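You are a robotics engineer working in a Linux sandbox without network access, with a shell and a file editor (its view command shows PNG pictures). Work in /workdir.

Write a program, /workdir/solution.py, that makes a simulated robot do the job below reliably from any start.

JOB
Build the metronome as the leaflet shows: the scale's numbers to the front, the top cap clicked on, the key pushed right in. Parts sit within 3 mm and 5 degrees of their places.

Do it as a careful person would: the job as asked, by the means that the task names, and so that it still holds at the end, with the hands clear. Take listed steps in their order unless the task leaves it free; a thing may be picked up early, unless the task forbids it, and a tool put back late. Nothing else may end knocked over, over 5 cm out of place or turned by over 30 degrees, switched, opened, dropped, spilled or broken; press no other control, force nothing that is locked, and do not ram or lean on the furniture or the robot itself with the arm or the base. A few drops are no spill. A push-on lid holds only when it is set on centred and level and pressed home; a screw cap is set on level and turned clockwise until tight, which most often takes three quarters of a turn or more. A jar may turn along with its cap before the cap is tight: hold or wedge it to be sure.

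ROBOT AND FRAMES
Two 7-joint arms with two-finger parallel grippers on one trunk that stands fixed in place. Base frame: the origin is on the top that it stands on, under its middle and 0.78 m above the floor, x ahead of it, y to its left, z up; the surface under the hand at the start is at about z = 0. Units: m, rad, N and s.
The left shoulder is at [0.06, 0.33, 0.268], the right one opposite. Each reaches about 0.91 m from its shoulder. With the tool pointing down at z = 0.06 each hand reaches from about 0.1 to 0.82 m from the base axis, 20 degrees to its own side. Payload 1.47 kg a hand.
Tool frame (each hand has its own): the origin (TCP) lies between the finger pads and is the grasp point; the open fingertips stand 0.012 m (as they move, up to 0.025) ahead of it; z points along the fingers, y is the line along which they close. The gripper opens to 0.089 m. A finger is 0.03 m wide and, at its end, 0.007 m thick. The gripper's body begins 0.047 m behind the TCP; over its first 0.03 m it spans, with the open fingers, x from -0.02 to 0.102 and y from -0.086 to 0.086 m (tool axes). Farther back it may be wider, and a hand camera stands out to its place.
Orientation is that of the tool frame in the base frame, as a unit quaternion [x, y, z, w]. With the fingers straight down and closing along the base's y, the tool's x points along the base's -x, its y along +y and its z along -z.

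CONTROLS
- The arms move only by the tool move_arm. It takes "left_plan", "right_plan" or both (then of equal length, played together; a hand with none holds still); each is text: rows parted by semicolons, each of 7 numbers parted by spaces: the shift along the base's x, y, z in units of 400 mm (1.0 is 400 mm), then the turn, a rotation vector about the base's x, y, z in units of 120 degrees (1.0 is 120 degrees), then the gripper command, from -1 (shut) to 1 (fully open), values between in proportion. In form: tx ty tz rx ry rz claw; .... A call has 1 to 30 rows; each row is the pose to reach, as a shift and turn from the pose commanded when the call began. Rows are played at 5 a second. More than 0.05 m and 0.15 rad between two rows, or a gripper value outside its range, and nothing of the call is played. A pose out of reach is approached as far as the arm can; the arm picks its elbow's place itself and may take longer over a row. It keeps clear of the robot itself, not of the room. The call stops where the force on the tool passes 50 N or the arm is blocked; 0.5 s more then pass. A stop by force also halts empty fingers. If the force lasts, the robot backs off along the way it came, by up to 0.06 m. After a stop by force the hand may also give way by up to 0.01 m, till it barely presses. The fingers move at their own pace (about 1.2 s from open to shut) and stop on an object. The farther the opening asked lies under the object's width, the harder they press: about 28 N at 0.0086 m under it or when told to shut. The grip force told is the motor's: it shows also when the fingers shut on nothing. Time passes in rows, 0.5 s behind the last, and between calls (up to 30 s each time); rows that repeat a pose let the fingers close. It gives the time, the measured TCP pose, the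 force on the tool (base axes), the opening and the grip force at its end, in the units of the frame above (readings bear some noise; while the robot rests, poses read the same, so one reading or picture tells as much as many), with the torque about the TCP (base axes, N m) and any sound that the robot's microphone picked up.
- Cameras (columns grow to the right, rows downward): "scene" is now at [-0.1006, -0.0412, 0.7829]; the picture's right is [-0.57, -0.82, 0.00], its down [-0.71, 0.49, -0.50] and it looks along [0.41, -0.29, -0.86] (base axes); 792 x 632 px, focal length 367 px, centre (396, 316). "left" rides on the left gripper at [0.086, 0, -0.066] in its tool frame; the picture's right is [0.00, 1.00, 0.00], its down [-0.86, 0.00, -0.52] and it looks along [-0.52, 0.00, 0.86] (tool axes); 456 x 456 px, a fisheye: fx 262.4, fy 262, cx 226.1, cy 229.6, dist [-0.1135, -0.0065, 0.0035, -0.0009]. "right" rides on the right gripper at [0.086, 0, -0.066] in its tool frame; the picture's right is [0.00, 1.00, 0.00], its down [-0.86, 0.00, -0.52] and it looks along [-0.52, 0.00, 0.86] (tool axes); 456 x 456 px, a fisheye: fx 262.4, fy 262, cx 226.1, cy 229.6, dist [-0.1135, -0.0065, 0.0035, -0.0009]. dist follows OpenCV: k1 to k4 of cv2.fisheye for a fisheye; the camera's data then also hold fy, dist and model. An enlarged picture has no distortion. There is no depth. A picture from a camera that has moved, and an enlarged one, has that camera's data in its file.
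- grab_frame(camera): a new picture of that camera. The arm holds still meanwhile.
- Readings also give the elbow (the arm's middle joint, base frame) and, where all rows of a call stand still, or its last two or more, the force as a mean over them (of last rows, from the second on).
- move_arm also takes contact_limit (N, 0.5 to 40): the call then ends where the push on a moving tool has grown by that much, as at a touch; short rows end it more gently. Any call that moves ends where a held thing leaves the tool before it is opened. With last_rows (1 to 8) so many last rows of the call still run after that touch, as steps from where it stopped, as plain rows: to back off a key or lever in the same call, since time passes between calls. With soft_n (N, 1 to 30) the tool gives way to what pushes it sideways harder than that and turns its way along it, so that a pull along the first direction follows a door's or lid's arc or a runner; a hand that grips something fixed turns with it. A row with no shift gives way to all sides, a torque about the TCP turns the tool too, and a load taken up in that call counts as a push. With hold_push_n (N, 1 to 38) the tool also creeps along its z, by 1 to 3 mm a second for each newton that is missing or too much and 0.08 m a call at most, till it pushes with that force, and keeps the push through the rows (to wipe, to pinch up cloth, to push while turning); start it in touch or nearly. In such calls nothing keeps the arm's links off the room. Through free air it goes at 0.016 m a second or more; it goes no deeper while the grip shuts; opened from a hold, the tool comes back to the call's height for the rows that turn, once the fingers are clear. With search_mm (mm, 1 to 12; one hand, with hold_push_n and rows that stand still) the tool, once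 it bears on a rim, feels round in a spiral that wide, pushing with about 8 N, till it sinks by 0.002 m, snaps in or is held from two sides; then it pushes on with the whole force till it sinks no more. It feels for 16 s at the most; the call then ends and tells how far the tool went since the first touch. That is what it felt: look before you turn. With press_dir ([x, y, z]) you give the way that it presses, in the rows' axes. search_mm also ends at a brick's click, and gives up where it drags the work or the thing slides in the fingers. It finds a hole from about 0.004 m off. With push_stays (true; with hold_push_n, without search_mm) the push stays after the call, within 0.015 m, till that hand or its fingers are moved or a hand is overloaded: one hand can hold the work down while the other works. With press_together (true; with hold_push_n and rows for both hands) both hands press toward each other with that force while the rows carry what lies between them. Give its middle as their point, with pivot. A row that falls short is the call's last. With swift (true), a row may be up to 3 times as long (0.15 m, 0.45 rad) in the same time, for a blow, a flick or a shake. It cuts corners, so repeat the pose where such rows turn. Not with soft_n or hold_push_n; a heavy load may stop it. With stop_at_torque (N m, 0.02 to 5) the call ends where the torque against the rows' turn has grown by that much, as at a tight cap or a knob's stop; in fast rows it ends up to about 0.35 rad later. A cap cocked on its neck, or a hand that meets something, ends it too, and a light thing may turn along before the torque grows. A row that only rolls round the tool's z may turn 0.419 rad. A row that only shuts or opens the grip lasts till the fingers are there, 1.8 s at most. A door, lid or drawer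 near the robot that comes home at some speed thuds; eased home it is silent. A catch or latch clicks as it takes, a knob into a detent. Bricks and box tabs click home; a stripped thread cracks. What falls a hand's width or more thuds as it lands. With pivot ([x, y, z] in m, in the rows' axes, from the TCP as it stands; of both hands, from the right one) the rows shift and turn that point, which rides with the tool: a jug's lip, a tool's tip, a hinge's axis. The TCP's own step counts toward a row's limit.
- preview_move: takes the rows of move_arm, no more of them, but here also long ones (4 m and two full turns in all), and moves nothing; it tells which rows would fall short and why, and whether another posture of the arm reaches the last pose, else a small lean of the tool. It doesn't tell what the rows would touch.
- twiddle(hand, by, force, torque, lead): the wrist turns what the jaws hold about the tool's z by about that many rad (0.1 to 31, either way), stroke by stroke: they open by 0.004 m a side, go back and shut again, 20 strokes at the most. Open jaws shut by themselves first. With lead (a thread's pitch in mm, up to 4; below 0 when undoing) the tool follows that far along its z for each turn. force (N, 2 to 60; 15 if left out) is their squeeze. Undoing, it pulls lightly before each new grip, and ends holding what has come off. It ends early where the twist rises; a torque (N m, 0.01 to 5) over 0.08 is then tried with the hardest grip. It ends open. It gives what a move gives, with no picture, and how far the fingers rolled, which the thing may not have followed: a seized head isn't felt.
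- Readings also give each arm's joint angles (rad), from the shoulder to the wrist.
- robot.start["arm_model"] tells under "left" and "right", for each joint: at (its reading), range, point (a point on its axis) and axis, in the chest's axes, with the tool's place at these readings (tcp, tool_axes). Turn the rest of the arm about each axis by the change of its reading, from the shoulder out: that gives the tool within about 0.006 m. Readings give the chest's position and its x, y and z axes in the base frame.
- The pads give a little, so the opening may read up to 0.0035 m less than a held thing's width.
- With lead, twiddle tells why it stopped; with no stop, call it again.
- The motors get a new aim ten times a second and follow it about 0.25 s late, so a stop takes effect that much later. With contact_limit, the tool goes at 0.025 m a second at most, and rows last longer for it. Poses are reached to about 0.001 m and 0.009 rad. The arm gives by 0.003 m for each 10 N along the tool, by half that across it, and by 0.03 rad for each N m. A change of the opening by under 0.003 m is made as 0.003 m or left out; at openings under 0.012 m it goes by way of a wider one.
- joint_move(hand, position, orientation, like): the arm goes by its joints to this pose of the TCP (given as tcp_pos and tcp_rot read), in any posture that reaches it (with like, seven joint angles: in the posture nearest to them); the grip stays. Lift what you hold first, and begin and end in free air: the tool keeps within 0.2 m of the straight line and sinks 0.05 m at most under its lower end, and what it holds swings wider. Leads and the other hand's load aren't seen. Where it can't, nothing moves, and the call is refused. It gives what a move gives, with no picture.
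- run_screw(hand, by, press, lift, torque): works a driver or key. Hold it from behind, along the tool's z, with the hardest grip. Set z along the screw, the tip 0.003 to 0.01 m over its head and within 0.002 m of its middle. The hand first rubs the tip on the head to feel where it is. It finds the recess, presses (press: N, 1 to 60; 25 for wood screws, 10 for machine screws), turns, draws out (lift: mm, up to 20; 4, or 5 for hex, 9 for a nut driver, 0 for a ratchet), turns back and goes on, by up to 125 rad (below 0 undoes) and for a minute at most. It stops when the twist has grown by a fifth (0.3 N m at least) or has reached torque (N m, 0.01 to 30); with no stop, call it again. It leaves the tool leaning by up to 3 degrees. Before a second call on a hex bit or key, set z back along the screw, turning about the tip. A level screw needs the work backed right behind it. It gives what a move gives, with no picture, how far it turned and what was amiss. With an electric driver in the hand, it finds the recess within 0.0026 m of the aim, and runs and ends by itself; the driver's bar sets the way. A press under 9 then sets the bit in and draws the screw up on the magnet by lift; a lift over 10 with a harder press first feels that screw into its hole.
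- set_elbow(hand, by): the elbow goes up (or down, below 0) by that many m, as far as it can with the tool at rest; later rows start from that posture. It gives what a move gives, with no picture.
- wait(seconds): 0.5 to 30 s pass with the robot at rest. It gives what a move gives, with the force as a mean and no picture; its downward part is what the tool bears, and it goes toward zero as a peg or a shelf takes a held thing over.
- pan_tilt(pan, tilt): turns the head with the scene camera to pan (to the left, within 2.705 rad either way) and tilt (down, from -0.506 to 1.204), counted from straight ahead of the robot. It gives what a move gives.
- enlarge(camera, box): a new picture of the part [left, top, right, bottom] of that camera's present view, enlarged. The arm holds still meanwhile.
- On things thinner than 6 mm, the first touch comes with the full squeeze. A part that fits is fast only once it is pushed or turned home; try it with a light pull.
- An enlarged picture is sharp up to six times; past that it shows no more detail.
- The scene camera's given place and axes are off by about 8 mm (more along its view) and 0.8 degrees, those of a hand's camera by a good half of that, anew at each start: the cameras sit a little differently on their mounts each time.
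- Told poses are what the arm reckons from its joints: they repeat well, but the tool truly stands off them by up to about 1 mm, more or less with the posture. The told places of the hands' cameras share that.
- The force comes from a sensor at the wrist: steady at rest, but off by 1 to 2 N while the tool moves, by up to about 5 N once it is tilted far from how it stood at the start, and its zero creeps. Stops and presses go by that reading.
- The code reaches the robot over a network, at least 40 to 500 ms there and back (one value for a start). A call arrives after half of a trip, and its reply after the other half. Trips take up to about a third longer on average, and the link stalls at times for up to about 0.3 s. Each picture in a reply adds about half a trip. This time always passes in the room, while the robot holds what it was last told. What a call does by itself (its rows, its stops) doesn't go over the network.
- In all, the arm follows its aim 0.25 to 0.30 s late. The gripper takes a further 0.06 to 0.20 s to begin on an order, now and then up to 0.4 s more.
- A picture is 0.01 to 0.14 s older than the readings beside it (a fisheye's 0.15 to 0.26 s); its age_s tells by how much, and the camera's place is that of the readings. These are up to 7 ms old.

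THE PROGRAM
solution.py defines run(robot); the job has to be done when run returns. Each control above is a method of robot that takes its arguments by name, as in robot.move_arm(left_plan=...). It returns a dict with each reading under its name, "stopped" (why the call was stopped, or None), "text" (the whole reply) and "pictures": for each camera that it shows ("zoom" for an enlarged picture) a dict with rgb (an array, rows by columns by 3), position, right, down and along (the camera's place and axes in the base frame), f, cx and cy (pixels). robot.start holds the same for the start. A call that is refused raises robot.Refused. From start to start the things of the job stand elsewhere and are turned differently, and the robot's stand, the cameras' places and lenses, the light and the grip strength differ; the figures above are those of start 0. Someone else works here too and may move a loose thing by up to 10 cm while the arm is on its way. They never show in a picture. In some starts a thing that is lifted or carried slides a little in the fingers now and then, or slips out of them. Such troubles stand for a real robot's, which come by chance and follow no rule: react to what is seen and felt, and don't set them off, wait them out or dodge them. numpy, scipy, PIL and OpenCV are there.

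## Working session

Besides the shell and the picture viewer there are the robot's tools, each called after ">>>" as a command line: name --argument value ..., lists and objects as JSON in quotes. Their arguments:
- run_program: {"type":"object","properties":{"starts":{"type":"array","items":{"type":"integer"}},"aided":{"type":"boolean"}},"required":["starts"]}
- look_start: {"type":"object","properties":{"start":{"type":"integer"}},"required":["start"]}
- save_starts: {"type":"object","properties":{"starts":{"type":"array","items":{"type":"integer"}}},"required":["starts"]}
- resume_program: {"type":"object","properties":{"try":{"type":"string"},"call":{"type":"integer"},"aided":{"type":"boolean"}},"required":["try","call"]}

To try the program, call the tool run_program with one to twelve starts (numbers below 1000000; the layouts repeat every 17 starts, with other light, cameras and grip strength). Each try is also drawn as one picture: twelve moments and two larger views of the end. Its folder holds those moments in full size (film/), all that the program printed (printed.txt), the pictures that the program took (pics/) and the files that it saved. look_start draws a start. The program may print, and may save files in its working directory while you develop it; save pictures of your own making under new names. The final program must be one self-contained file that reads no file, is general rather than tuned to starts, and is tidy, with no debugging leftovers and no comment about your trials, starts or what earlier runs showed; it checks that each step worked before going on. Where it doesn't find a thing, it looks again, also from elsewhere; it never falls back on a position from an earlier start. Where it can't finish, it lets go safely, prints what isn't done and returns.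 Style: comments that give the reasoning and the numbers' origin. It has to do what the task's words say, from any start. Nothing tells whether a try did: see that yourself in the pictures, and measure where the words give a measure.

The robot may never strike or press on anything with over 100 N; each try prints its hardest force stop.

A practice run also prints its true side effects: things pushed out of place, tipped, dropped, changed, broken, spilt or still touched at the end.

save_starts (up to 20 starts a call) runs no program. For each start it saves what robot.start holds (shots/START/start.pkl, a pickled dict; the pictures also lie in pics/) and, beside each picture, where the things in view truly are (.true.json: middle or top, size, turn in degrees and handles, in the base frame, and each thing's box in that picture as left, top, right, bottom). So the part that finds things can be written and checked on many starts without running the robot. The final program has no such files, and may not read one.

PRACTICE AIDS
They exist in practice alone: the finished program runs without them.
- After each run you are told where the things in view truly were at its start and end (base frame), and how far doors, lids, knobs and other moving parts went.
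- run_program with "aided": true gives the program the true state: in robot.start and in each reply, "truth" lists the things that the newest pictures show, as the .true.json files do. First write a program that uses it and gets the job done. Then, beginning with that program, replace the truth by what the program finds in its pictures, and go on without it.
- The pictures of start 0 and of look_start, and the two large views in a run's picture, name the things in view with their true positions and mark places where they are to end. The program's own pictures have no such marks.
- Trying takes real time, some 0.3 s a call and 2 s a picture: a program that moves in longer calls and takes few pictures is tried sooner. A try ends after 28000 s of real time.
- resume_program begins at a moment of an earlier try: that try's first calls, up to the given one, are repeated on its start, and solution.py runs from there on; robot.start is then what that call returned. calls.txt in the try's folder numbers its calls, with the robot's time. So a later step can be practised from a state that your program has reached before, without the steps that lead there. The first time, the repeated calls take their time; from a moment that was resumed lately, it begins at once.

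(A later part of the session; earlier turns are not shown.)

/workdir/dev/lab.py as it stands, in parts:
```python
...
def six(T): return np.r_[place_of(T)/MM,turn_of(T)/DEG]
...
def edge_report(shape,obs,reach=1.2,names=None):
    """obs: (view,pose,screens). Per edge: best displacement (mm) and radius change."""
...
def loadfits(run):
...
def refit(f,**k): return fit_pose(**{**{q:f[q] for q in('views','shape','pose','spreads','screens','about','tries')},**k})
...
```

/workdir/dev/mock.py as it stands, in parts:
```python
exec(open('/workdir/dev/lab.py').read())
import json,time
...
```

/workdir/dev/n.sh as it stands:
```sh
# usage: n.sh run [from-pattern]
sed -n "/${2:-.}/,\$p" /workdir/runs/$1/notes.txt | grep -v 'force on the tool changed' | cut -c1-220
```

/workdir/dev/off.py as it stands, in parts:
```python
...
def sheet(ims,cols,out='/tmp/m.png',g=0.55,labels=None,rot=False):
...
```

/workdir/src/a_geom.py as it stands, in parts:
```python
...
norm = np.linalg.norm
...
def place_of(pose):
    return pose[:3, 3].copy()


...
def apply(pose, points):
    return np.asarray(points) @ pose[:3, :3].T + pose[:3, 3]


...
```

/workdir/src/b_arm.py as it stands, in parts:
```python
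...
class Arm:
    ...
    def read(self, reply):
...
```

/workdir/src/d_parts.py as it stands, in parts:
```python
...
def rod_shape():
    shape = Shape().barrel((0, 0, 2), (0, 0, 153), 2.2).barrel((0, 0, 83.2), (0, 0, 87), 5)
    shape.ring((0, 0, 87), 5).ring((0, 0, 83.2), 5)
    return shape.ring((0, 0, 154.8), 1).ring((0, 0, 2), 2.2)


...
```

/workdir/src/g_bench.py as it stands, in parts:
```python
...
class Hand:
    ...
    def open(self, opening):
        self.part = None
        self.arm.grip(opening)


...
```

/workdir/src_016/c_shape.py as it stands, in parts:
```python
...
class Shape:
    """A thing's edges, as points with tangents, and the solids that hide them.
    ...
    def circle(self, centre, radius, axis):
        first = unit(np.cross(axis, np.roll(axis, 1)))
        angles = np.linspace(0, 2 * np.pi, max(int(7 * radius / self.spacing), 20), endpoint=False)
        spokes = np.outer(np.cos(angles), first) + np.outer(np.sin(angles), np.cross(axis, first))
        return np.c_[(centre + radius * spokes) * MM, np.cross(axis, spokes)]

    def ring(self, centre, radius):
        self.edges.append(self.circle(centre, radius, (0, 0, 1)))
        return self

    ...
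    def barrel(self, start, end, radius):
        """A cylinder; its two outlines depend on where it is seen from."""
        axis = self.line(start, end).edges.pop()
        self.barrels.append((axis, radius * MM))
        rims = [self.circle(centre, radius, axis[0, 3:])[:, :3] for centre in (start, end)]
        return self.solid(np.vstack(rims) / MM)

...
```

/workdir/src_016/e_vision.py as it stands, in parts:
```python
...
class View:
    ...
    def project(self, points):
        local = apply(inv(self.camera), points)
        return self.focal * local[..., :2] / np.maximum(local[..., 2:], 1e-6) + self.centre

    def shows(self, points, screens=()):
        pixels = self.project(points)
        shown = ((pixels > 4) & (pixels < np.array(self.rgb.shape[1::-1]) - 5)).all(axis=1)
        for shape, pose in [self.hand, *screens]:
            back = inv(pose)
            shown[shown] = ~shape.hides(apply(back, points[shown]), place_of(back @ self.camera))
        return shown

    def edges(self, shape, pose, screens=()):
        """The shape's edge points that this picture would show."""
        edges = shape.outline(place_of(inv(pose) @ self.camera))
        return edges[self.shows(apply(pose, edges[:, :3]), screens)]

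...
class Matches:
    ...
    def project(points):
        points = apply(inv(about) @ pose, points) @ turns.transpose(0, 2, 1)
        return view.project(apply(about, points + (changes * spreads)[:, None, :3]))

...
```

```bash
cd /workdir; sh dev/n.sh 018_start1 '== scale'; sh dev/n.sh 018_start3
```

```text
43 == scale 0 False
46 see scale [-0.4 0.1 -0.0 -0.9 1.9 0.4] 0.81
49 see scale [0.5 0.0 -0.0 -0.0 -0.1 0.1] 0.82
50 opening 3.60 force [0.5 0.3 -0.1]
52 held scale [-0.7 1.2 -0.1 0.3 0.0 -0.2] 0.89
55 held scale [-0.7 1.2 -0.0 0.4 0.1 -0.2] 0.91
55 base movement [0.2 0.2 -0.0 -0.0 -0.0 0.2] 0.77
57 left -0.67 force [-0.4 -0.2 0.4] at [-0.3 0.2 -0.7 0.0 0.1 0.2]
60 press -0.7:3 -0.7:7 -0.7:3 force [-0.7 0.1 3.0]
61 balance [-0.4 0.1 -0.7 0.0 0.3 0.2] [-0.2 0.2 0.2]
70 check movement [-2.2 0.3 16.3 0.0 -0.0 -0.4] 0.57
70 check scale [-4.3 0.2 44.5 0.3 0.1 0.0] 0.69
70 loose scale [-0.0 -0.1 0.4 0.4 0.1 0.4] 0.71
70 == rod 0 False
72 see rod [0.1 0.6 -0.0 -1.3 1.0 -0.0] 0.77
75 see rod [-0.6 -0.1 -0.0 0.0 -0.1 0.0] 0.68
76 opening 4.30 force [0.0 0.0 -0.2]
78 held rod [-0.2 0.3 -0.3 -0.0 0.0 0.0] 0.48
81 held rod [1.4 0.4 -0.8 0.0 -0.9 0.0] 0.54
81 base movement [-0.1 0.1 -0.0 0.0 -0.0 0.2] 0.77
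83 left -1.29 force [0.1 -0.2 0.3] at [0.1 0.1 -1.3 -0.1 -0.0 0.1]
86 press -1.3:3 -1.2:7 -1.2:3 force [0.8 0.4 2.7]
94 check movement [-2.1 0.2 16.3 0.0 -0.1 -0.3] 0.56
94 check scale [-4.2 0.1 44.6 -0.0 0.0 -0.2] 0.69
94 check rod [-20.0 -0.1 30.3 -0.2 1.4 -0.2] 0.47
94 loose rod [-0.0 -1.0 2.0 -0.6 1.6 0.0] 0.47
94 == weight 0 False
96 see weight [-0.3 -0.2 -0.0 0.0 0.0 0.2] 0.78
99 see weight [0.1 -0.2 -0.1 0.0 0.0 0.1] 0.68
100 opening 20.40 force [0.0 1.0 0.0]
102 held weight [-0.8 0.6 -0.4 0.1 0.5 0.1] 0.74
108 held weight [-1.1 0.6 -0.7 0.1 0.5 0.1] 0.70
108 base rod [-0.6 0.1 0.0 -0.1 0.0 -0.0] 0.52
110 left 75.26 force [0.1 0.1 -0.2] at [0.9 0.0 75.3 0.1 -0.1 0.1]
118 held weight [1.9 0.5 2.2 0.0 -4.9 0.1] 0.58
118 base rod [-0.2 -0.4 0.0 -0.0 0.1 0.0] 0.54
121 left 3.71 force [-0.3 -0.1 1.1] at [0.3 0.1 3.7 -0.1 -0.3 0.2]
124 press 3.7:3 3.7:7 3.9:1 force [-0.2 0.0 1.3]
125 balance [0.4 -0.2 3.9 -0.1 -0.3 0.2] [-0.3 0.6 -0.3]
134 check movement [-2.0 0.2 16.3 -0.0 -0.1 -0.1] 0.55
134 check scale [-4.2 -0.1 44.7 -0.1 2.3 -0.4] 0.65
134 check rod [-19.8 0.4 30.3 -0.7 -0.3 -0.3] 0.50
134 check weight [-20.2 1.3 117.4 -0.0 -0.1 -0.3] 0.47
134 loose weight [-0.0 0.2 2.5 0.1 -0.2 -0.0] 0.62
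134 straighten scale 2
137 opening 18.00 force [-0.1 0.7 -0.1]
138 balance [-0.4 0.5 0.3 0.1 0.1 -0.0] [-0.5 0.4 2.2]
147 check movement [-2.3 0.4 16.3 -0.0 -0.1 -0.3] 0.56
147 check scale [-4.5 1.0 44.4 -0.1 0.1 -0.3] 0.63
147 check rod [-19.6 0.2 30.3 -1.0 0.8 -0.3] 0.48
147 check weight [-17.9 1.9 117.5 -0.0 -0.1 -0.3] 0.53
147 loose weight [0.4 0.3 2.4 0.7 -1.3 0.0] 0.65
147 == case 1 False
150 see case [0.3 -0.3 -0.2 -0.1 0.2 -0.0] 0.77
153 see case [-0.0 -0.3 0.0 -0.1 0.1 -0.2] 0.77
154 opening 54.40 force [-0.3 0.4 -0.1]
156 held case [0.4 0.1 0.1 -0.1 0.0 0.3] 0.79
160 held case [0.4 0.2 -0.0 -0.1 0.1 0.2] 0.83
160 base plinth [0.2 -0.0 0.0 0.0 0.0 0.1] 0.50
163 left -0.00 force [0.2 0.5 1.1] at [0.2 0.6 -0.0 0.2 -0.0 -0.2]
167 press -0.1:3 -0.2:6 -0.1:11 -0.2:2 force [0.3 -0.5 1.5]
174 check plinth [-0.5 2.0 0.1 0.1 0.1 -0.0] 0.63
174 check case [-1.1 0.8 16.2 0.1 0.1 -0.2] 0.72
174 loose case [-0.5 -1.1 0.2 0.1 0.0 -0.2] 0.73
174 == cap 0 False
176 see cap [0.5 1.1 -0.2 -0.0 0.0 1.6] 0.81
179 see cap [0.5 -0.2 -0.2 -0.0 -0.0 -0.2] 0.71
180 opening 17.50 force [-0.3 0.3 -0.2]
182 held cap [0.4 0.2 -0.0 0.0 -0.7 -0.0] 0.75
187 held cap [0.1 0.1 -0.1 -0.1 -0.2 -0.0] 0.74
187 base case [0.5 -0.1 0.0 -0.0 0.1 0.3] 0.82
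189 left 0.48 force [0.2 -0.1 1.2] at [0.1 0.0 0.5 -0.2 0.2 0.2]
200 press 0.4:3 0.3:7 0.3:9 -0.8:11snap -0.8:14 -1.4:16 -1.9:18 -2.0:20 -2.0:13 -1.9:5 -1.7:1 force [1.8 -0.1 1.0]
207 check case [-1.0 0.3 16.3 -0.0 0.1 -0.2] 0.72
207 check cap [-13.6 0.5 197.3 0.1 0.2 0.2] 0.57
207 loose cap [-0.1 0.1 0.2 0.8 0.5 0.5] 0.59
207 == key 0 False
210 see key [0.2 0.0 -0.1 -0.2 -1.1 0.1] 0.68
213 see key [-0.1 -0.2 -0.0 -0.0 -0.9 -0.5] 0.66
214 opening 4.00 force [-0.6 0.2 -0.2]
216 held key [0.1 0.1 -0.3 -0.1 -0.0 0.1] 0.77
220 backstop [0.6 -12.8 8.7 -0.1 -0.1 -0.1] [-0.3 0.9 0.2]
223 held key [-0.2 0.1 -0.1 0.1 -0.0 0.2] 0.72
223 base plinth [0.5 -1.4 -0.1 0.0 0.0 -0.1] 0.75
225 left 9.59 force [0.0 0.7 -0.3] at [-0.3 -9.6 0.1 -0.0 -0.2 0.1]
249 press 8.9:1 8.8:3 8.0:5 7.3:5 5.2:6 4.5:6 2.8:6 2.1:6 0.3:6 -1.4:7 -2.4:8 -2.8:9 -3.2:11 -3.5:12 -4.2:14 -5.2:15 -5.7:17 -6.1:18 -6.4:19 -7.3:20 -7.0:16 -6.7:10 -6.8:4 -6.7:1 force [2.0 -1.4 -0.3]
260 check plinth [0.0 3.1 0.1 0.0 0.1 -0.0] 0.59
260 check key [-3.6 -38.4 38.7 0.4 1.1 -0.6] 0.53
260 loose key [0.7 7.0 1.0 2.5 1.2 -0.5] 0.57
16 board [258.7 -409.4 8.0 0.0 0.0 0.3] miss 0.61 [63.9 69.8 69.0 64.4 58.7 74.6]
18 find case [-8.3 -146.9 0.0 -0.0 0.1 -24.1] 0.70
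18 find movement [35.7 -280.3 0.1 0.0 -0.1 -89.1] 0.29
18 find cap [36.7 -285.3 0.0 -0.0 -0.0 -0.3] 0.68
18 find weight [-42.4 -295.6 0.1 -0.0 -0.0 7.7] 0.43
20 find movement [10.6 294.7 0.0 -0.0 -0.0 -68.1] 0.58
20 find weight [-47.5 228.6 -0.0 -0.0 -0.0 -0.3] 0.72
20 == movement 19 False
22 see movement [1.4 -0.0 -0.2 0.0 0.0 0.4] 0.83
25 see movement [0.3 -0.3 0.0 0.0 0.0 0.0] 0.78
26 opening 30.00 force [0.7 -0.1 -0.1]
28 held movement [0.4 -0.2 -0.6 0.4 -0.0 0.1] 0.81
32 held movement [0.5 -0.2 -0.3 0.1 -0.1 0.2] 0.80
32 base plinth [0.6 -0.4 -0.0 0.0 0.0 -0.2] 0.70
34 left -0.07 force [-0.2 -1.0 3.2] at [0.3 -0.6 -0.1 -0.3 0.0 0.1]
37 press -0.2:4 -0.1:7 -0.1:1 force [2.5 -1.4 1.0]
44 check plinth [-0.2 0.3 -0.0 -0.0 0.1 -0.0] 0.64
44 check movement [-2.2 0.9 16.3 0.0 -0.0 -0.2] 0.65
44 loose movement [-0.1 0.8 0.6 0.4 -0.1 -0.2] 0.66
44 == scale 0 False
46 see scale [0.6 0.1 -0.0 -0.7 1.6 0.4] 0.82
49 see scale [0.3 0.1 -0.0 -0.2 -0.3 -0.1] 0.82
50 opening 3.60 force [0.2 0.1 0.2]
52 held scale [-0.7 1.0 -0.2 0.2 0.2 -0.1] 0.83
55 held scale [-0.4 1.0 -0.2 0.2 -0.3 0.3] 0.83
55 base movement [0.1 -0.0 -0.0 0.0 -0.0 0.2] 0.75
57 left 11.38 force [-0.3 0.0 0.6] at [0.5 -0.4 11.4 -0.1 -0.1 -0.2]
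58 stop stopped in row 3 (right hand): it sank and bears again, or is held from two sides; the commanded pose is now the measured one
58 search force [-0.2 -0.1 1.0] at [-0.8 0.2 -0.7 -1.0 -0.5 -0.0]
59 left -0.72 force [-0.3 -0.1 0.6]
62 press -0.7:3 -0.7:7 -0.6:3 force [-0.4 -0.7 2.6]
63 balance [-0.0 0.2 -0.9 0.1 0.0 -0.0] [-0.3 0.0 0.3]
72 check movement [-2.3 0.2 16.2 0.1 -0.0 -0.0] 0.55
72 check scale [-4.3 0.2 44.4 -0.2 0.1 0.1] 0.68
72 loose scale [-0.0 -0.2 0.7 -0.3 0.2 0.1] 0.70
72 == rod 0 False
74 see rod [0.3 -0.0 -0.0 -1.0 1.2 -0.0] 0.76
77 see rod [0.1 -0.4 0.0 -0.1 -0.7 0.0] 0.65
78 opening 4.50 force [0.0 -0.2 0.3]
80 held rod [-1.2 0.1 -0.3 0.3 0.5 -0.0] 0.60
83 held rod [0.4 0.1 -0.6 0.2 -0.4 -0.0] 0.64
83 base movement [0.1 0.0 -0.0 0.0 -0.0 0.2] 0.75
85 left 25.12 force [0.0 -0.2 0.6] at [0.8 1.1 25.1 0.3 0.1 0.1]
86 stop stopped in row 3 (right hand): it sank and bears again, or is held from two sides; the commanded pose is now the measured one
86 search force [-0.4 -0.2 1.1] at [0.8 -1.4 -1.1 -0.4 0.1 0.0]
87 left -1.06 force [-0.1 -0.1 0.4]
90 press -1.1:3 -1.1:7 -1.1:3 force [-1.1 0.0 2.9]
98 check movement [-2.1 0.0 16.2 0.1 -0.1 0.7] 0.56
98 check scale [-4.3 -0.3 44.6 -0.0 0.2 0.3] 0.66
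98 check rod [-19.5 -0.9 30.2 0.9 0.3 0.1] 0.49
98 loose rod [0.6 -1.6 1.0 0.4 0.3 -0.6] 0.51
98 == weight 0 False
101 see weight [-1.2 0.2 -0.1 0.0 0.0 -0.5] 0.85
104 see weight [-0.3 -0.3 -0.0 0.0 0.0 -0.0] 0.74
105 opening 19.30 force [-0.1 0.1 0.4]
107 held weight [-0.2 -0.5 -0.3 -0.0 0.2 -0.1] 0.75
113 held weight [-0.1 -0.5 -0.3 0.1 0.0 -0.1] 0.69
113 base rod [-0.3 -0.3 0.0 0.3 -0.1 -0.0] 0.52
116 left 1.34 force [-0.1 0.1 1.1] at [0.5 -0.1 1.3 -0.2 -0.1 0.0]
119 press 1.3:3 1.3:7 1.1:1 force [-0.1 0.1 0.9]
120 balance [0.1 -0.5 1.1 0.3 -0.1 0.0] [-0.1 0.0 0.0]
129 check movement [-2.2 -0.0 16.3 0.1 -0.1 0.6] 0.55
129 check scale [-4.6 -0.5 44.7 -0.3 0.1 0.3] 0.56
129 check rod [-20.0 -0.1 30.2 0.0 1.2 0.7] 0.49
129 check weight [-17.1 -0.6 117.2 0.1 -0.0 0.7] 0.44
129 loose weight [0.3 0.4 2.8 0.4 -0.8 0.0] 0.65
129 == case 0 False
131 see case [-0.3 -0.0 0.1 0.2 0.0 0.5] 0.74
134 see case [0.2 0.2 0.2 0.1 -0.0 -0.1] 0.73
135 opening 54.30 force [-0.2 0.1 0.4]
137 held case [-0.4 -0.6 -0.2 -0.0 -0.1 0.4] 0.80
140 held case [-0.4 -0.8 -0.3 -0.0 -0.2 0.5] 0.76
140 base plinth [0.5 0.2 -0.0 -0.0 0.0 0.2] 0.55
143 left 0.17 force [-0.2 0.0 1.5] at [1.4 0.0 0.2 0.1 -0.3 0.2]
148 press 0.1:4 0.2:6 0.1:10 0.2:4 0.2:2 force [0.7 0.0 1.5]
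155 check plinth [-0.6 0.2 -0.0 -0.0 0.1 0.1] 0.60
155 check case [1.2 1.3 16.3 -0.0 0.1 -0.1] 0.66
155 loose case [1.7 1.2 0.8 0.2 -0.0 -0.2] 0.68
155 == cap 0 False
157 see cap [0.4 0.8 -0.1 -0.0 0.0 0.4] 0.78
160 see cap [0.4 0.1 -0.1 -0.0 -0.0 0.0] 0.70
161 opening 17.60 force [0.3 -0.1 0.5]
163 held cap [0.4 0.7 0.1 -0.2 -0.3 0.4] 0.75
166 held cap [0.2 0.6 0.4 -0.0 -0.3 0.3] 0.64
166 base case [0.7 0.1 0.0 -0.0 0.1 0.3] 0.79
168 left 1.04 force [-0.2 0.3 1.3] at [0.1 -0.2 1.0 -0.0 0.2 0.1]
179 press 0.9:3 0.7:7 0.7:8 0.2:12 -0.7:13snap -1.2:15 -1.4:16 -1.5:20 -1.5:13 -1.5:4 -1.6:1 force [0.8 -0.4 0.9]
186 check case [-0.0 0.9 16.4 -0.1 0.2 0.0] 0.71
186 check cap [-12.5 1.7 197.6 -0.0 0.2 0.3] 0.57
186 loose cap [-0.3 0.6 0.6 0.3 0.3 0.1] 0.58
186 == key 0 False
188 see key [-0.4 -0.2 0.0 0.1 -0.5 0.1] 0.64
191 see key [0.2 -0.1 0.1 0.3 0.7 0.2] 0.56
192 opening 3.90 force [1.4 -0.5 0.7]
194 held key [-0.2 -0.3 -0.0 0.2 -0.3 0.5] 0.63
198 backstop [-0.3 -11.6 8.6 0.2 0.1 -0.1] [-0.1 1.2 0.5]
201 held key [-0.1 -0.4 0.3 0.2 -0.0 0.0] 0.53
201 base plinth [0.6 -0.0 0.0 0.0 0.0 0.0] 0.69
203 left 13.92 force [0.5 1.3 0.4] at [-0.5 -13.9 0.1 0.3 -0.1 -0.2]
204 stop fell short
204 search force [-2.3 -5.1 -0.2] at [-1.5 -1.1 0.9 -1.6 -0.1 -0.2]
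205 left -0.84 force [-0.6 0.8 -1.2]
222 press -1.0:3 -1.0:5 -1.5:7 -1.9:8 -2.9:9 -3.4:11 -3.4:12 -4.3:14 -5.2:15 -5.4:17 -6.0:18 -6.8:20 -7.2:21 -7.1:16 -6.2:10 -6.1:4 -6.0:2 force [-0.6 -2.4 0.3]
233 check plinth [-0.1 4.1 0.2 -0.1 0.1 0.0] 0.60
233 check key [-3.7 -39.7 38.9 -0.1 -0.3 1.4] 0.41
233 loose key [-0.9 6.6 0.2 2.9 -0.6 0.4] 0.53
```

```bash
cd /workdir && cat > dev/tr.py <<'E'
# usage: tr.py run a b name...   truth changes relative to the board's centre (mm)
import sys,pickle,numpy as np
L=pickle.load(open(f'/workdir/runs/{sys.argv[1]}/log.pkl','rb')); last=None
B=[t for c in L for t in c[2].get('truth',[]) if t['name']=='project board'][0]['centre']; B=np.array([B[0],B[1],.008])
for i,(n,k,o) in list(enumerate(L))[int(sys.argv[2]):int(sys.argv[3])+1]:
    s=' '.join('%s(%d,%d,%d y%d t%s)'%(q[:3],*np.round((t['centre']-B)*1000),t['yaw']+90,t.get('tilt')) for q in sys.argv[4:] for t in o.get('truth',[]) if t['name'].endswith(' '+q) and 'yaw' in t)
    if s!=last: print(i,o.get('right_opening',''),s)
    last=s
E
python dev/tr.py 018_start1 82 210 scale rod weight | awk '{print}' | cut -c1-120 | head -42; python dev/tr.py 018_start3 87 190 scale rod weight| head -20; python - <<'E'
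import pickle,numpy as np
L=pickle.load(open('/workdir/runs/018_start1/log.pkl','rb'))
for i in range(219,256):
    n,k,o=L[i]; T={t['name']:t for t in o.get('truth',[])}
    if 'left_force' in o and (i%2 or 'left_plan' in k): print(i,list(k)[0][0],o['left_tcp_pos'],o['left_force'],o['left_opening'],o['right_force'],*[T[n]['centre'][1:] for n in ('winding key','clockwork movement','metronome plinth') if n in T])
E
```

```text
82 0.0043 sca(-4,-1,119 y0 t0) rod(-19,0,145 y-15 t1) wei(-45,145,8 y102 t0)
83 0.0043 sca(-4,0,119 y0 t0) rod(-18,1,108 y-15 t1) wei(-45,145,8 y102 t0)
85 0.0043 sca(-4,0,119 y0 t0) rod(-18,0,108 y-15 t2) wei(-45,145,8 y102 t0)
86 0.0043 sca(-4,0,119 y0 t0) rod(-18,0,108 y-15 t1) wei(-45,145,8 y102 t0)
87 0.0043 sca(-4,0,119 y0 t0) rod(-21,0,108 y-15 t1) wei(-45,145,8 y102 t0)
88 0.0221 sca(-4,0,119 y0 t0) rod(-18,0,108 y-15 t2) wei(-45,145,8 y102 t0)
100 0.0204 sca(-4,0,119 y0 t0) rod(-18,0,108 y-15 t2) wei(-45,145,8 y103 t0)
101 0.0204 sca(-4,0,119 y0 t0) rod(-18,0,108 y-15 t2) wei(-45,146,20 y103 t0)
103 0.0204 sca(-4,0,119 y0 t0) rod(-18,0,108 y-15 t2) wei(-15,80,219 y57 t1)
106 0.0204 sca(-4,0,119 y0 t0) rod(-18,0,108 y-15 t2) wei(-15,0,219 y57 t1)
108  sca(-4,0,119 y0 t0) rod(-18,0,108 y-15 t2) wei(-15,1,219 y57 t1)
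109 0.0204 sca(-4,0,119 y0 t0) rod(-18,0,108 y-15 t2) wei(-14,1,219 y57 t1)
110 0.0196 sca(-1,0,119 y0 t2) rod(-18,0,108 y-15 t2) wei(-13,1,202 y66 t9)
111 0.0196 sca(-1,0,119 y0 t2) rod(-18,0,108 y-15 t2) wei(-14,1,206 y66 t9)
112 0.0196 sca(-1,0,119 y0 t2) rod(-18,0,108 y-15 t2) wei(-14,0,220 y66 t9)
113 0.0196 sca(-1,0,119 y0 t2) rod(-18,0,108 y-15 t2) wei(-14,81,219 y66 t9)
116 0.0196 sca(-1,0,119 y0 t2) rod(-18,0,108 y-15 t2) wei(-14,0,220 y66 t8)
119 0.0196 sca(-1,0,119 y0 t2) rod(-18,0,108 y-15 t2) wei(-16,1,220 y66 t3)
120 0.0196 sca(-1,0,119 y0 t2) rod(-19,0,108 y-15 t1) wei(-18,0,162 y66 t3)
121 0.0196 sca(-1,0,119 y0 t2) rod(-18,0,107 y-15 t1) wei(-18,0,127 y66 t3)
122 0.0196 sca(-1,0,119 y0 t2) rod(-19,0,107 y-15 t1) wei(-18,0,127 y66 t3)
123 0.0196 sca(-1,0,119 y0 t2) rod(-18,0,107 y-15 t1) wei(-18,0,127 y66 t3)
124 0.0196 sca(-1,0,119 y0 t2) rod(-19,0,107 y-15 t0) wei(-19,0,127 y66 t3)
125 0.0196 sca(-1,0,119 y0 t2) rod(-20,0,108 y-15 t0) wei(-20,0,127 y66 t5)
126 0.0236 sca(-1,0,119 y0 t2) rod(-20,2,108 y-15 t1) wei(-20,2,127 y67 t1)
137 0.018 sca(-1,0,119 y0 t2) rod(-19,2,108 y-15 t1) wei(-19,2,127 y67 t1)
138 0.018 sca(-4,1,119 y0 t0) rod(-19,2,108 y-15 t1) wei(-18,2,127 y67 t1)
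163 0.0544 sca(-3,1,119 y0 t1) rod(-19,2,108 y-15 t1) wei(-18,2,127 y67 t1)
164 0.0544 sca(-4,1,119 y0 t0) rod(-19,2,108 y-15 t1) wei(-18,2,127 y67 t1)
166 0.0544 sca(-4,1,119 y0 t0) rod(-19,2,107 y-15 t1) wei(-18,2,127 y67 t1)
167 0.0544 sca(-4,1,119 y0 t0) rod(-19,2,108 y-15 t1) wei(-18,2,127 y67 t1)
191 0.0175 sca(-4,1,119 y0 t0) rod(-19,2,108 y-15 t2) wei(-18,2,127 y67 t2)
192 0.0175 sca(-4,1,119 y0 t0) rod(-19,2,107 y-15 t2) wei(-18,2,127 y67 t2)
193 0.0175 sca(-4,1,119 y0 t0) rod(-18,2,107 y-15 t2) wei(-18,2,127 y67 t2)
199 0.0175 sca(-4,1,119 y0 t0) rod(-18,2,108 y-15 t2) wei(-18,2,127 y67 t2)
87 0.0045 sca(-4,-1,119 y1 t0) rod(-18,0,108 y-14 t2) wei(-48,229,8 y57 t0)
90 0.0045 sca(-4,-1,119 y1 t0) rod(-17,0,108 y-14 t2) wei(-48,229,8 y57 t0)
91 0.0045 sca(-4,-1,119 y1 t0) rod(-20,0,108 y-14 t0) wei(-48,229,8 y57 t0)
92 0.0221 sca(-4,-1,119 y1 t0) rod(-19,-2,108 y-14 t1) wei(-48,229,8 y57 t0)
105 0.0193 sca(-4,-1,119 y1 t0) rod(-19,-2,108 y-14 t1) wei(-48,229,8 y52 t0)
106 0.0193 sca(-4,-1,119 y1 t0) rod(-19,-2,108 y-14 t1) wei(-48,229,20 y52 t0)
108 0.0193 sca(-4,-1,119 y1 t0) rod(-19,-2,108 y-14 t1) wei(-17,77,220 y158 t1)
111 0.0193 sca(-4,-1,119 y1 t0) rod(-19,-2,108 y-14 t1) wei(-17,-3,218 y158 t1)
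114 0.0193 sca(-4,-1,119 y1 t0) rod(-19,-2,108 y-14 t1) wei(-18,-4,218 y158 t1)
115 0.0193 sca(-4,-1,119 y1 t0) rod(-18,-2,108 y-14 t2) wei(-18,-3,160 y158 t1)
116 0.0193 sca(-4,-1,119 y1 t0) rod(-18,-2,107 y-14 t2) wei(-18,-3,127 y158 t1)
119 0.0193 sca(-4,-1,119 y1 t0) rod(-19,-2,107 y-14 t2) wei(-18,-2,127 y158 t1)
120 0.0193 sca(-4,-1,119 y1 t0) rod(-19,0,108 y-14 t1) wei(-18,0,127 y158 t0)
121 0.0227 sca(-4,-1,119 y1 t0) rod(-18,0,108 y-14 t1) wei(-17,0,127 y159 t1)
146 0.054 sca(-4,-1,119 y1 t0) rod(-18,-1,107 y-14 t2) wei(-17,-1,127 y159 t2)
175 0.0176 sca(-4,-1,119 y1 t0) rod(-17,-1,107 y-14 t2) wei(-17,-1,127 y159 t2)
176 0.0176 sca(-3,-1,119 y1 t0) rod(-17,-1,107 y-14 t2) wei(-16,-1,127 y159 t2)
178 0.0176 sca(-4,-1,119 y1 t0) rod(-17,-1,107 y-14 t2) wei(-16,-1,127 y159 t2)
219 l [0.2582, -0.2167, 0.0356] [-0.2, 0.4, 0.2] 0.0 [-0.3, 0.3, -0.4] [-0.601, 0.064] [-0.31, 0.044] [-0.31, 0.023]
220 l [0.2581, -0.2318, 0.0362] [-0.3, 0.9, 0.2] 0.0 [-0.4, 0.4, -0.3] [-0.601, 0.064] [-0.31, 0.044] [-0.31, 0.023]
221 r [0.2581, -0.2318, 0.0361] [-0.6, 0.7, 0.3] 0.0 [-0.6, 0.0, -0.2] [-0.41, 0.047] [-0.31, 0.044] [-0.31, 0.023]
225 r [0.2581, -0.2318, 0.0361] [-0.3, 0.8, 0.0] 0.0 [-0.5, 0.9, -0.8] [-0.365, 0.047] [-0.31, 0.044] [-0.31, 0.023]
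227 r [0.2581, -0.2318, 0.0361] [-0.4, 0.9, 0.3] 0.0 [-0.6, -2.5, -0.5] [-0.364, 0.047] [-0.309, 0.044] [-0.31, 0.023]
229 r [0.2581, -0.2317, 0.0361] [-0.3, 0.9, 0.2] 0.0 [-1.5, -5.0, -0.9] [-0.362, 0.047] [-0.309, 0.044] [-0.31, 0.023]
231 r [0.2581, -0.2317, 0.0361] [-0.3, 1.3, 0.3] 0.0 [-0.5, -6.0, -0.6] [-0.36, 0.047] [-0.309, 0.044] [-0.31, 0.023]
233 r [0.2581, -0.2316, 0.0361] [-0.3, 1.4, 0.2] 0.0 [-1.2, -6.0, 0.2] [-0.357, 0.047] [-0.309, 0.044] [-0.31, 0.023]
235 r [0.2581, -0.2316, 0.0361] [-0.2, 1.8, 0.3] 0.0 [-2.2, -6.8, -0.1] [-0.354, 0.047] [-0.309, 0.044] [-0.31, 0.023]
237 r [0.2581, -0.2313, 0.0361] [-0.5, 2.5, 0.1] 0.0 [-1.5, -8.5, 0.0] [-0.352, 0.047] [-0.308, 0.044] [-0.309, 0.023]
239 r [0.258, -0.231, 0.036] [-0.4, 3.6, 0.4] 0.0 [-1.4, -11.9, 1.2] [-0.352, 0.047] [-0.308, 0.044] [-0.309, 0.023]
241 r [0.2582, -0.2298, 0.036] [-0.6, 6.3, 1.3] 0.0 [-2.1, -15.2, 1.7] [-0.35, 0.048] [-0.306, 0.044] [-0.307, 0.023]
243 r [0.2583, -0.2292, 0.036] [-0.6, 7.4, 1.6] 0.0 [-1.8, -17.4, 3.1] [-0.349, 0.048] [-0.305, 0.045] [-0.307, 0.024]
245 r [0.2586, -0.2285, 0.036] [-1.0, 9.1, 2.2] 0.0 [-1.8, -20.2, 3.8] [-0.348, 0.049] [-0.304, 0.045] [-0.306, 0.024]
247 r [0.2586, -0.2285, 0.0361] [-1.1, 9.1, 2.3] 0.0 [0.3, -9.4, -0.7] [-0.348, 0.047] [-0.305, 0.044] [-0.306, 0.023]
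249 r [0.2586, -0.2286, 0.0361] [-1.1, 9.0, 2.0] 0.0 [1.5, -1.2, -0.8] [-0.349, 0.047] [-0.305, 0.044] [-0.306, 0.023]
251 r [0.2586, -0.2288, 0.036] [-0.8, 8.4, 2.0] 0.0 [-0.6, 0.6, -0.5] [-0.349, 0.047] [-0.305, 0.044] [-0.306, 0.023]
252 l [0.258, -0.2167, 0.0368] [0.0, 0.6, -0.1] 0.0 [-0.7, 0.5, -0.4] [-0.349, 0.047] [-0.305, 0.044] [-0.306, 0.023]
253 l [0.2083, -0.1864, 0.1362] [-0.4, 0.8, 0.1] 0.0 [-0.8, 0.6, -0.5] [-0.349, 0.047] [-0.305, 0.044] [-0.306, 0.023]
254 l [0.2397, 0.1005, 0.3005] [-0.2, 0.7, -0.3] 0.0 [-0.8, 0.6, -0.4] [-0.349, 0.047] [-0.305, 0.044] [-0.306, 0.023]
255 l [0.2796, 0.5, 0.4603] [-0.4, 0.8, -0.3] 0.0 [-0.8, 0.6, -0.5] [-0.349, 0.047] [-0.305, 0.044] [-0.306, 0.023]
```

```bash
cd /workdir && cat >> dev/lab.py <<'E'
def crop(v,P,half,n=300):
    u=v.project(np.array([P]))[0]; s=v.focal/norm(P-place_of(v.camera))*half
    M=np.array([[2*s/n,0,u[0]-s],[0,2*s/n,u[1]-s]])
    return cv2.warpAffine(v.rgb,M,(n,n),flags=cv2.WARP_INVERSE_MAP|cv2.INTER_CUBIC)
E
python - <<'E'
exec(open('/workdir/dev/lab.py').read())
ims=[];lab=[];obs=[]
for r in ('018_start1','018_start3'):
    F=loadfits(r)
    f=[f for f in F if f['name']=='weight'][-1]
    for v in f['views']: ims.append(crop(v,place_of(f['out'][0]),.025)); lab.append(v.call)
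    obs+=[(v,f['out'][0],f['screens']) for f in F if f['name']=='rod' for v in f['views']]
edge_report(rod_shape(),obs,2)
sheet(ims,4,rot=True,g=.7,labels=lab)
E
```

```text
0 ring [-0. -0. 87.] r5.0 [ 0.01 -0.03  0.19 -0.04] n75 mad 0.27
1 ring [-0.  -0.  83.2] r5.0 [ 0.09 -0.08  0.21 -0.13] n34 mad 0.31
2 ring [  0.   -0.  154.8] r1.0 [ 0.01  0.01 -0.04 -0.04] n128 mad 0.43
3 ring [-0. -0.  2.] r2.2 [ 0.1  -0.   -0.05 -0.03] n17 mad 0.23
4 barrel [ 0.   0.  77.5] z [ 0.01  0.04  0.   -0.03] n247 mad 0.18
5 barrel [ 0.   0.  85.1] z [-0.06 -0.02 -0.   -0.02] n51 mad 0.11
```

View /tmp/m.png

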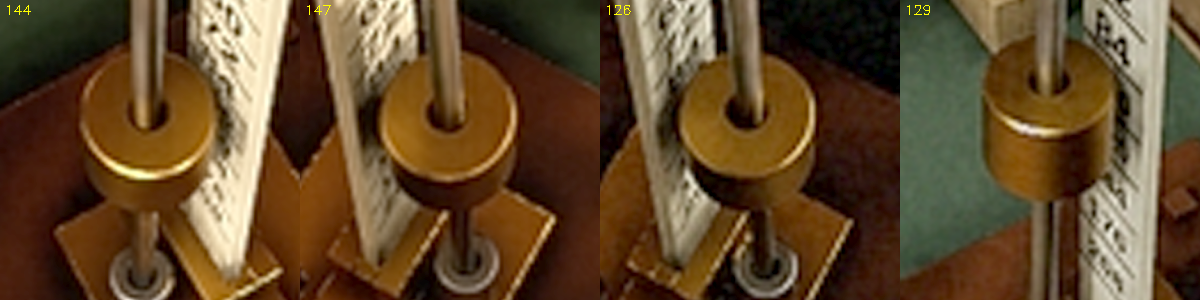

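```bash
cd /workdir && python - <<'E'
exec(open('/workdir/dev/lab.py').read())
ims=[];lab=[]
for r in ('018_start3','016_start1'):
    F=loadfits(r); seen=set()
    for f in F:
        if f['name']=='rod':
            for v in f['views']:
                P=apply(f['out'][0],(0,0,.086))
                if v.call not in seen and v.shows(P[None],f['screens'])[0]|(v.call<99) and v.call<100:
                    seen.add(v.call); im=crop(v,P,.012,240); ims.append(im); lab.append(v.call)
sheet(ims,6,rot=True,g=.7,labels=lab)
E
grep -l . runs/00[2-8]*/pics/*zoom.json | wc -l
```

```text
189
```

View /tmp/m.png

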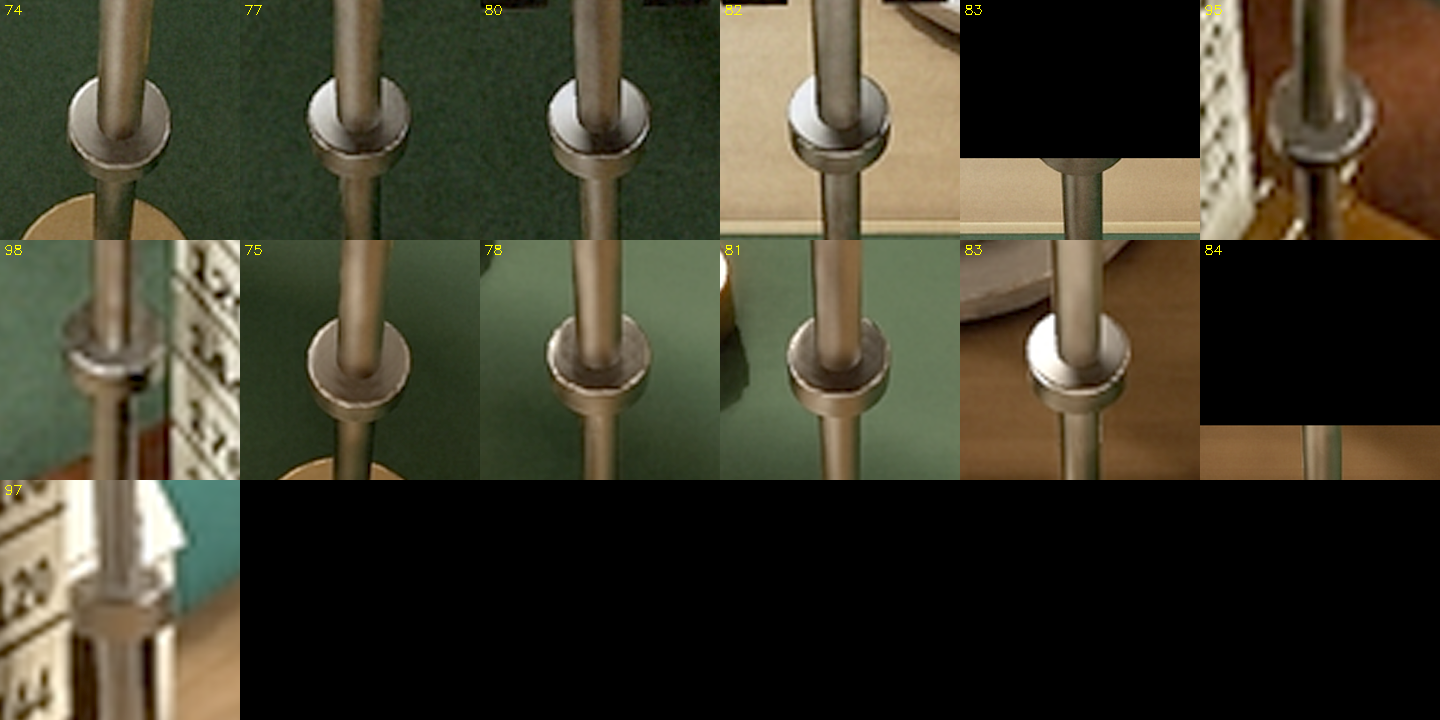

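```bash
cd /workdir && python - <<'E'
exec(open('/workdir/dev/lab.py').read())
def rod(c,top=155):
    s = Shape().barrel((0, 0, 2), (0, 0, top-2), 2.2).barrel((0, 0, c-3.8), (0, 0, c), 5)
    s.ring((0, 0, c), 5).ring((0, 0, c-3.8), 5)
    return s.ring((0, 0, top-.1), 1.1).ring((0, 0, 2), 2.2)
FS=[f for r in ('018_start3','018_start1') for f in loadfits(r) if f['name']=='rod' and f['call']<114]
print([f['call'] for f in FS])
for c in (86,87,88,89,90):
    R=[refit(f,shape=rod(c),tries=4) for f in FS]
    print(c,np.array([r[1] for r in R]),'%.3f'%np.mean([r[1] for r in R])); print('   ',np.array([six(r[0])[4] for r in R]).round(1))
E
```

```text
[74, 77, 80, 83, 98, 98, 113, 72, 75, 78, 81, 94, 94, 108]
86 [0.79 0.65 0.62 0.63 0.48 0.51 0.49 0.64 0.61 0.48 0.52 0.46 0.46 0.51] 0.560
    [ 1.1 -0.1  1.6 -0.8  1.2  0.1  0.1  0.   1.   1.5  2.1  1.9  1.5  1.4]
87 [0.77 0.65 0.59 0.65 0.49 0.51 0.51 0.77 0.67 0.48 0.54 0.47 0.46 0.51] 0.577
    [ 1.1  0.5  1.1 -0.7  0.3  0.2  0.1  1.   0.9  1.  -0.6  1.5  1.6  1.5]
88 [0.74 0.62 0.58 0.66 0.51 0.51 0.54 0.77 0.69 0.48 0.57 0.48 0.47 0.53] 0.582
    [ 1.1  0.4  0.6 -0.4  0.3  0.2  0.1  0.8  0.6  0.5 -0.4  1.5  1.6  1.5]
89 [0.71 0.56 0.56 0.66 0.53 0.52 0.55 0.74 0.66 0.47 0.58 0.5  0.5  0.54] 0.576
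    [ 1.1  0.6  0.2 -0.3  0.3  0.3  0.1  0.7  0.5  0.3 -0.2  1.5  1.6  1.4]
90 [0.7  0.52 0.52 0.63 0.51 0.5  0.54 0.68 0.57 0.38 0.56 0.49 0.5  0.53] 0.547
    [ 1.   0.6  0.2 -0.2  0.4  0.3  0.   0.9  0.5  0.8  0.   1.5  1.6  1.4]
```

```bash
cd /workdir && python - <<'E'
exec(open('/workdir/dev/lab.py').read())
def rod(c,top=155,t=4):
    s = Shape(1.0).barrel((0, 0, 2), (0, 0, c-t), 2.2).barrel((0, 0, c), (0, 0, top-3), 2.2).barrel((0, 0, c-t), (0, 0, c), 5)
    s.ring((0, 0, c), 5).ring((0, 0, c-t), 5)
    return s.ring((0, 0, top), 1.1).ring((0, 0, c), 2.25)
for c in (87,89):
  obs=[]
  for r,a,b in (('018_start3',(74,77),(98,113)),('018_start1',(72,75),(94,108))):
    F=loadfits(r); V={v.call:v for f in F for v in f['views']}
    for cs,extra in ((a,[20]),(b,[])):
        fs=[[f for f in F if f['name']=='rod' and f['call']==k][0] for k in cs]
        vs=fs[0]['views']+fs[1]['views']+[V[k] for k in extra]
        T,s=refit(fs[0],shape=rod(c),views=vs,tries=4,spreads=(1,1,.1,2,2,0)); print(c,six(T),round(s,3))
        obs+=[(v,T,fs[0]['screens']) for v in vs]
  edge_report(rod(c),obs,1.5)
ims=[]
for v,T,_ in obs[:5]+obs[9:11]:
    im=crop(v,apply(T,(0,0,.087)),.008,240); P=apply(T,(0,0,.087)); u0=v.project(P[None])[0]; s=v.focal/norm(P-place_of(v.camera))*.008
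    for u in v.project(apply(T,v.edges(rod(89),T)[:,:3])): cv2.circle(im,tuple(((u-u0+s)*120/s).round().astype(int)),1,(0,255,255),-1)
    ims.append(im)
sheet(ims,4,rot=True,g=.7)
E
```

```text
87 [ 298.65 -205.42    8.     -1.28    1.17   15.31] 0.523
87 [ 239.35 -409.87   38.11    1.45    0.19    0.44] 0.479
87 [ 299.93 -105.65    8.03   -1.39    1.01   15.  ] 0.546
87 [ 238.77 -309.87   38.32   -0.16    1.55   -0.22] 0.48
0 ring [ 0. -0. 87.] r5.0 [ 0.18 -0.08  0.82 -0.03] n72 mad 0.37
1 ring [ 0. -0. 83.] r5.0 [ 0.   -0.12  0.64 -0.34] n31 mad 0.48
2 ring [ -0.  -0. 155.] r1.1 [ 0.06 -0.02  0.18 -0.25] n65 mad 0.39
3 ring [-0. -0. 87.] r2.2 [-0.14 -0.06  0.16 -0.05] n22 mad 0.60
4 barrel [ 0.   0.  42.5] z [ 0.    0.03 -0.   -0.02] n62 mad 0.26
5 barrel [  0.    0.  119.5] z [ 0.01  0.03  0.   -0.04] n206 mad 0.15
6 barrel [ 0.  0. 85.] z [ 0.01  0.04 -0.    0.01] n28 mad 0.18
89 [ 299.17 -205.31    7.99   -1.27    1.02   15.31] 0.565
89 [ 239.29 -410.05   38.12    1.4     0.19    0.44] 0.52
89 [ 300.83 -105.49    8.01   -1.4     0.82   15.  ] 0.625
89 [ 238.74 -309.95   38.31   -0.17    1.56   -0.22] 0.538
0 ring [ 0. -0. 89.] r5.0 [ 0.13 -0.04  0.02 -0.04] n78 mad 0.19
1 ring [ 0. -0. 85.] r5.0 [-0.04  0.07  0.22 -0.06] n36 mad 0.36
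2 ring [ -0.  -0. 155.] r1.1 [-0.11  0.    0.26 -0.21] n65 mad 0.37
3 ring [-0. -0. 89.] r2.2 [-0.07 -0.08  0.25 -0.08] n19 mad 0.30
4 barrel [ 0.   0.  43.5] z [-0.02  0.04 -0.   -0.01] n62 mad 0.25
5 barrel [  0.    0.  120.5] z [-0.    0.03  0.   -0.05] n208 mad 0.14
6 barrel [ 0.  0. 87.] z [ 0.09 -0.03 -0.   -0.06] n32 mad 0.15
```

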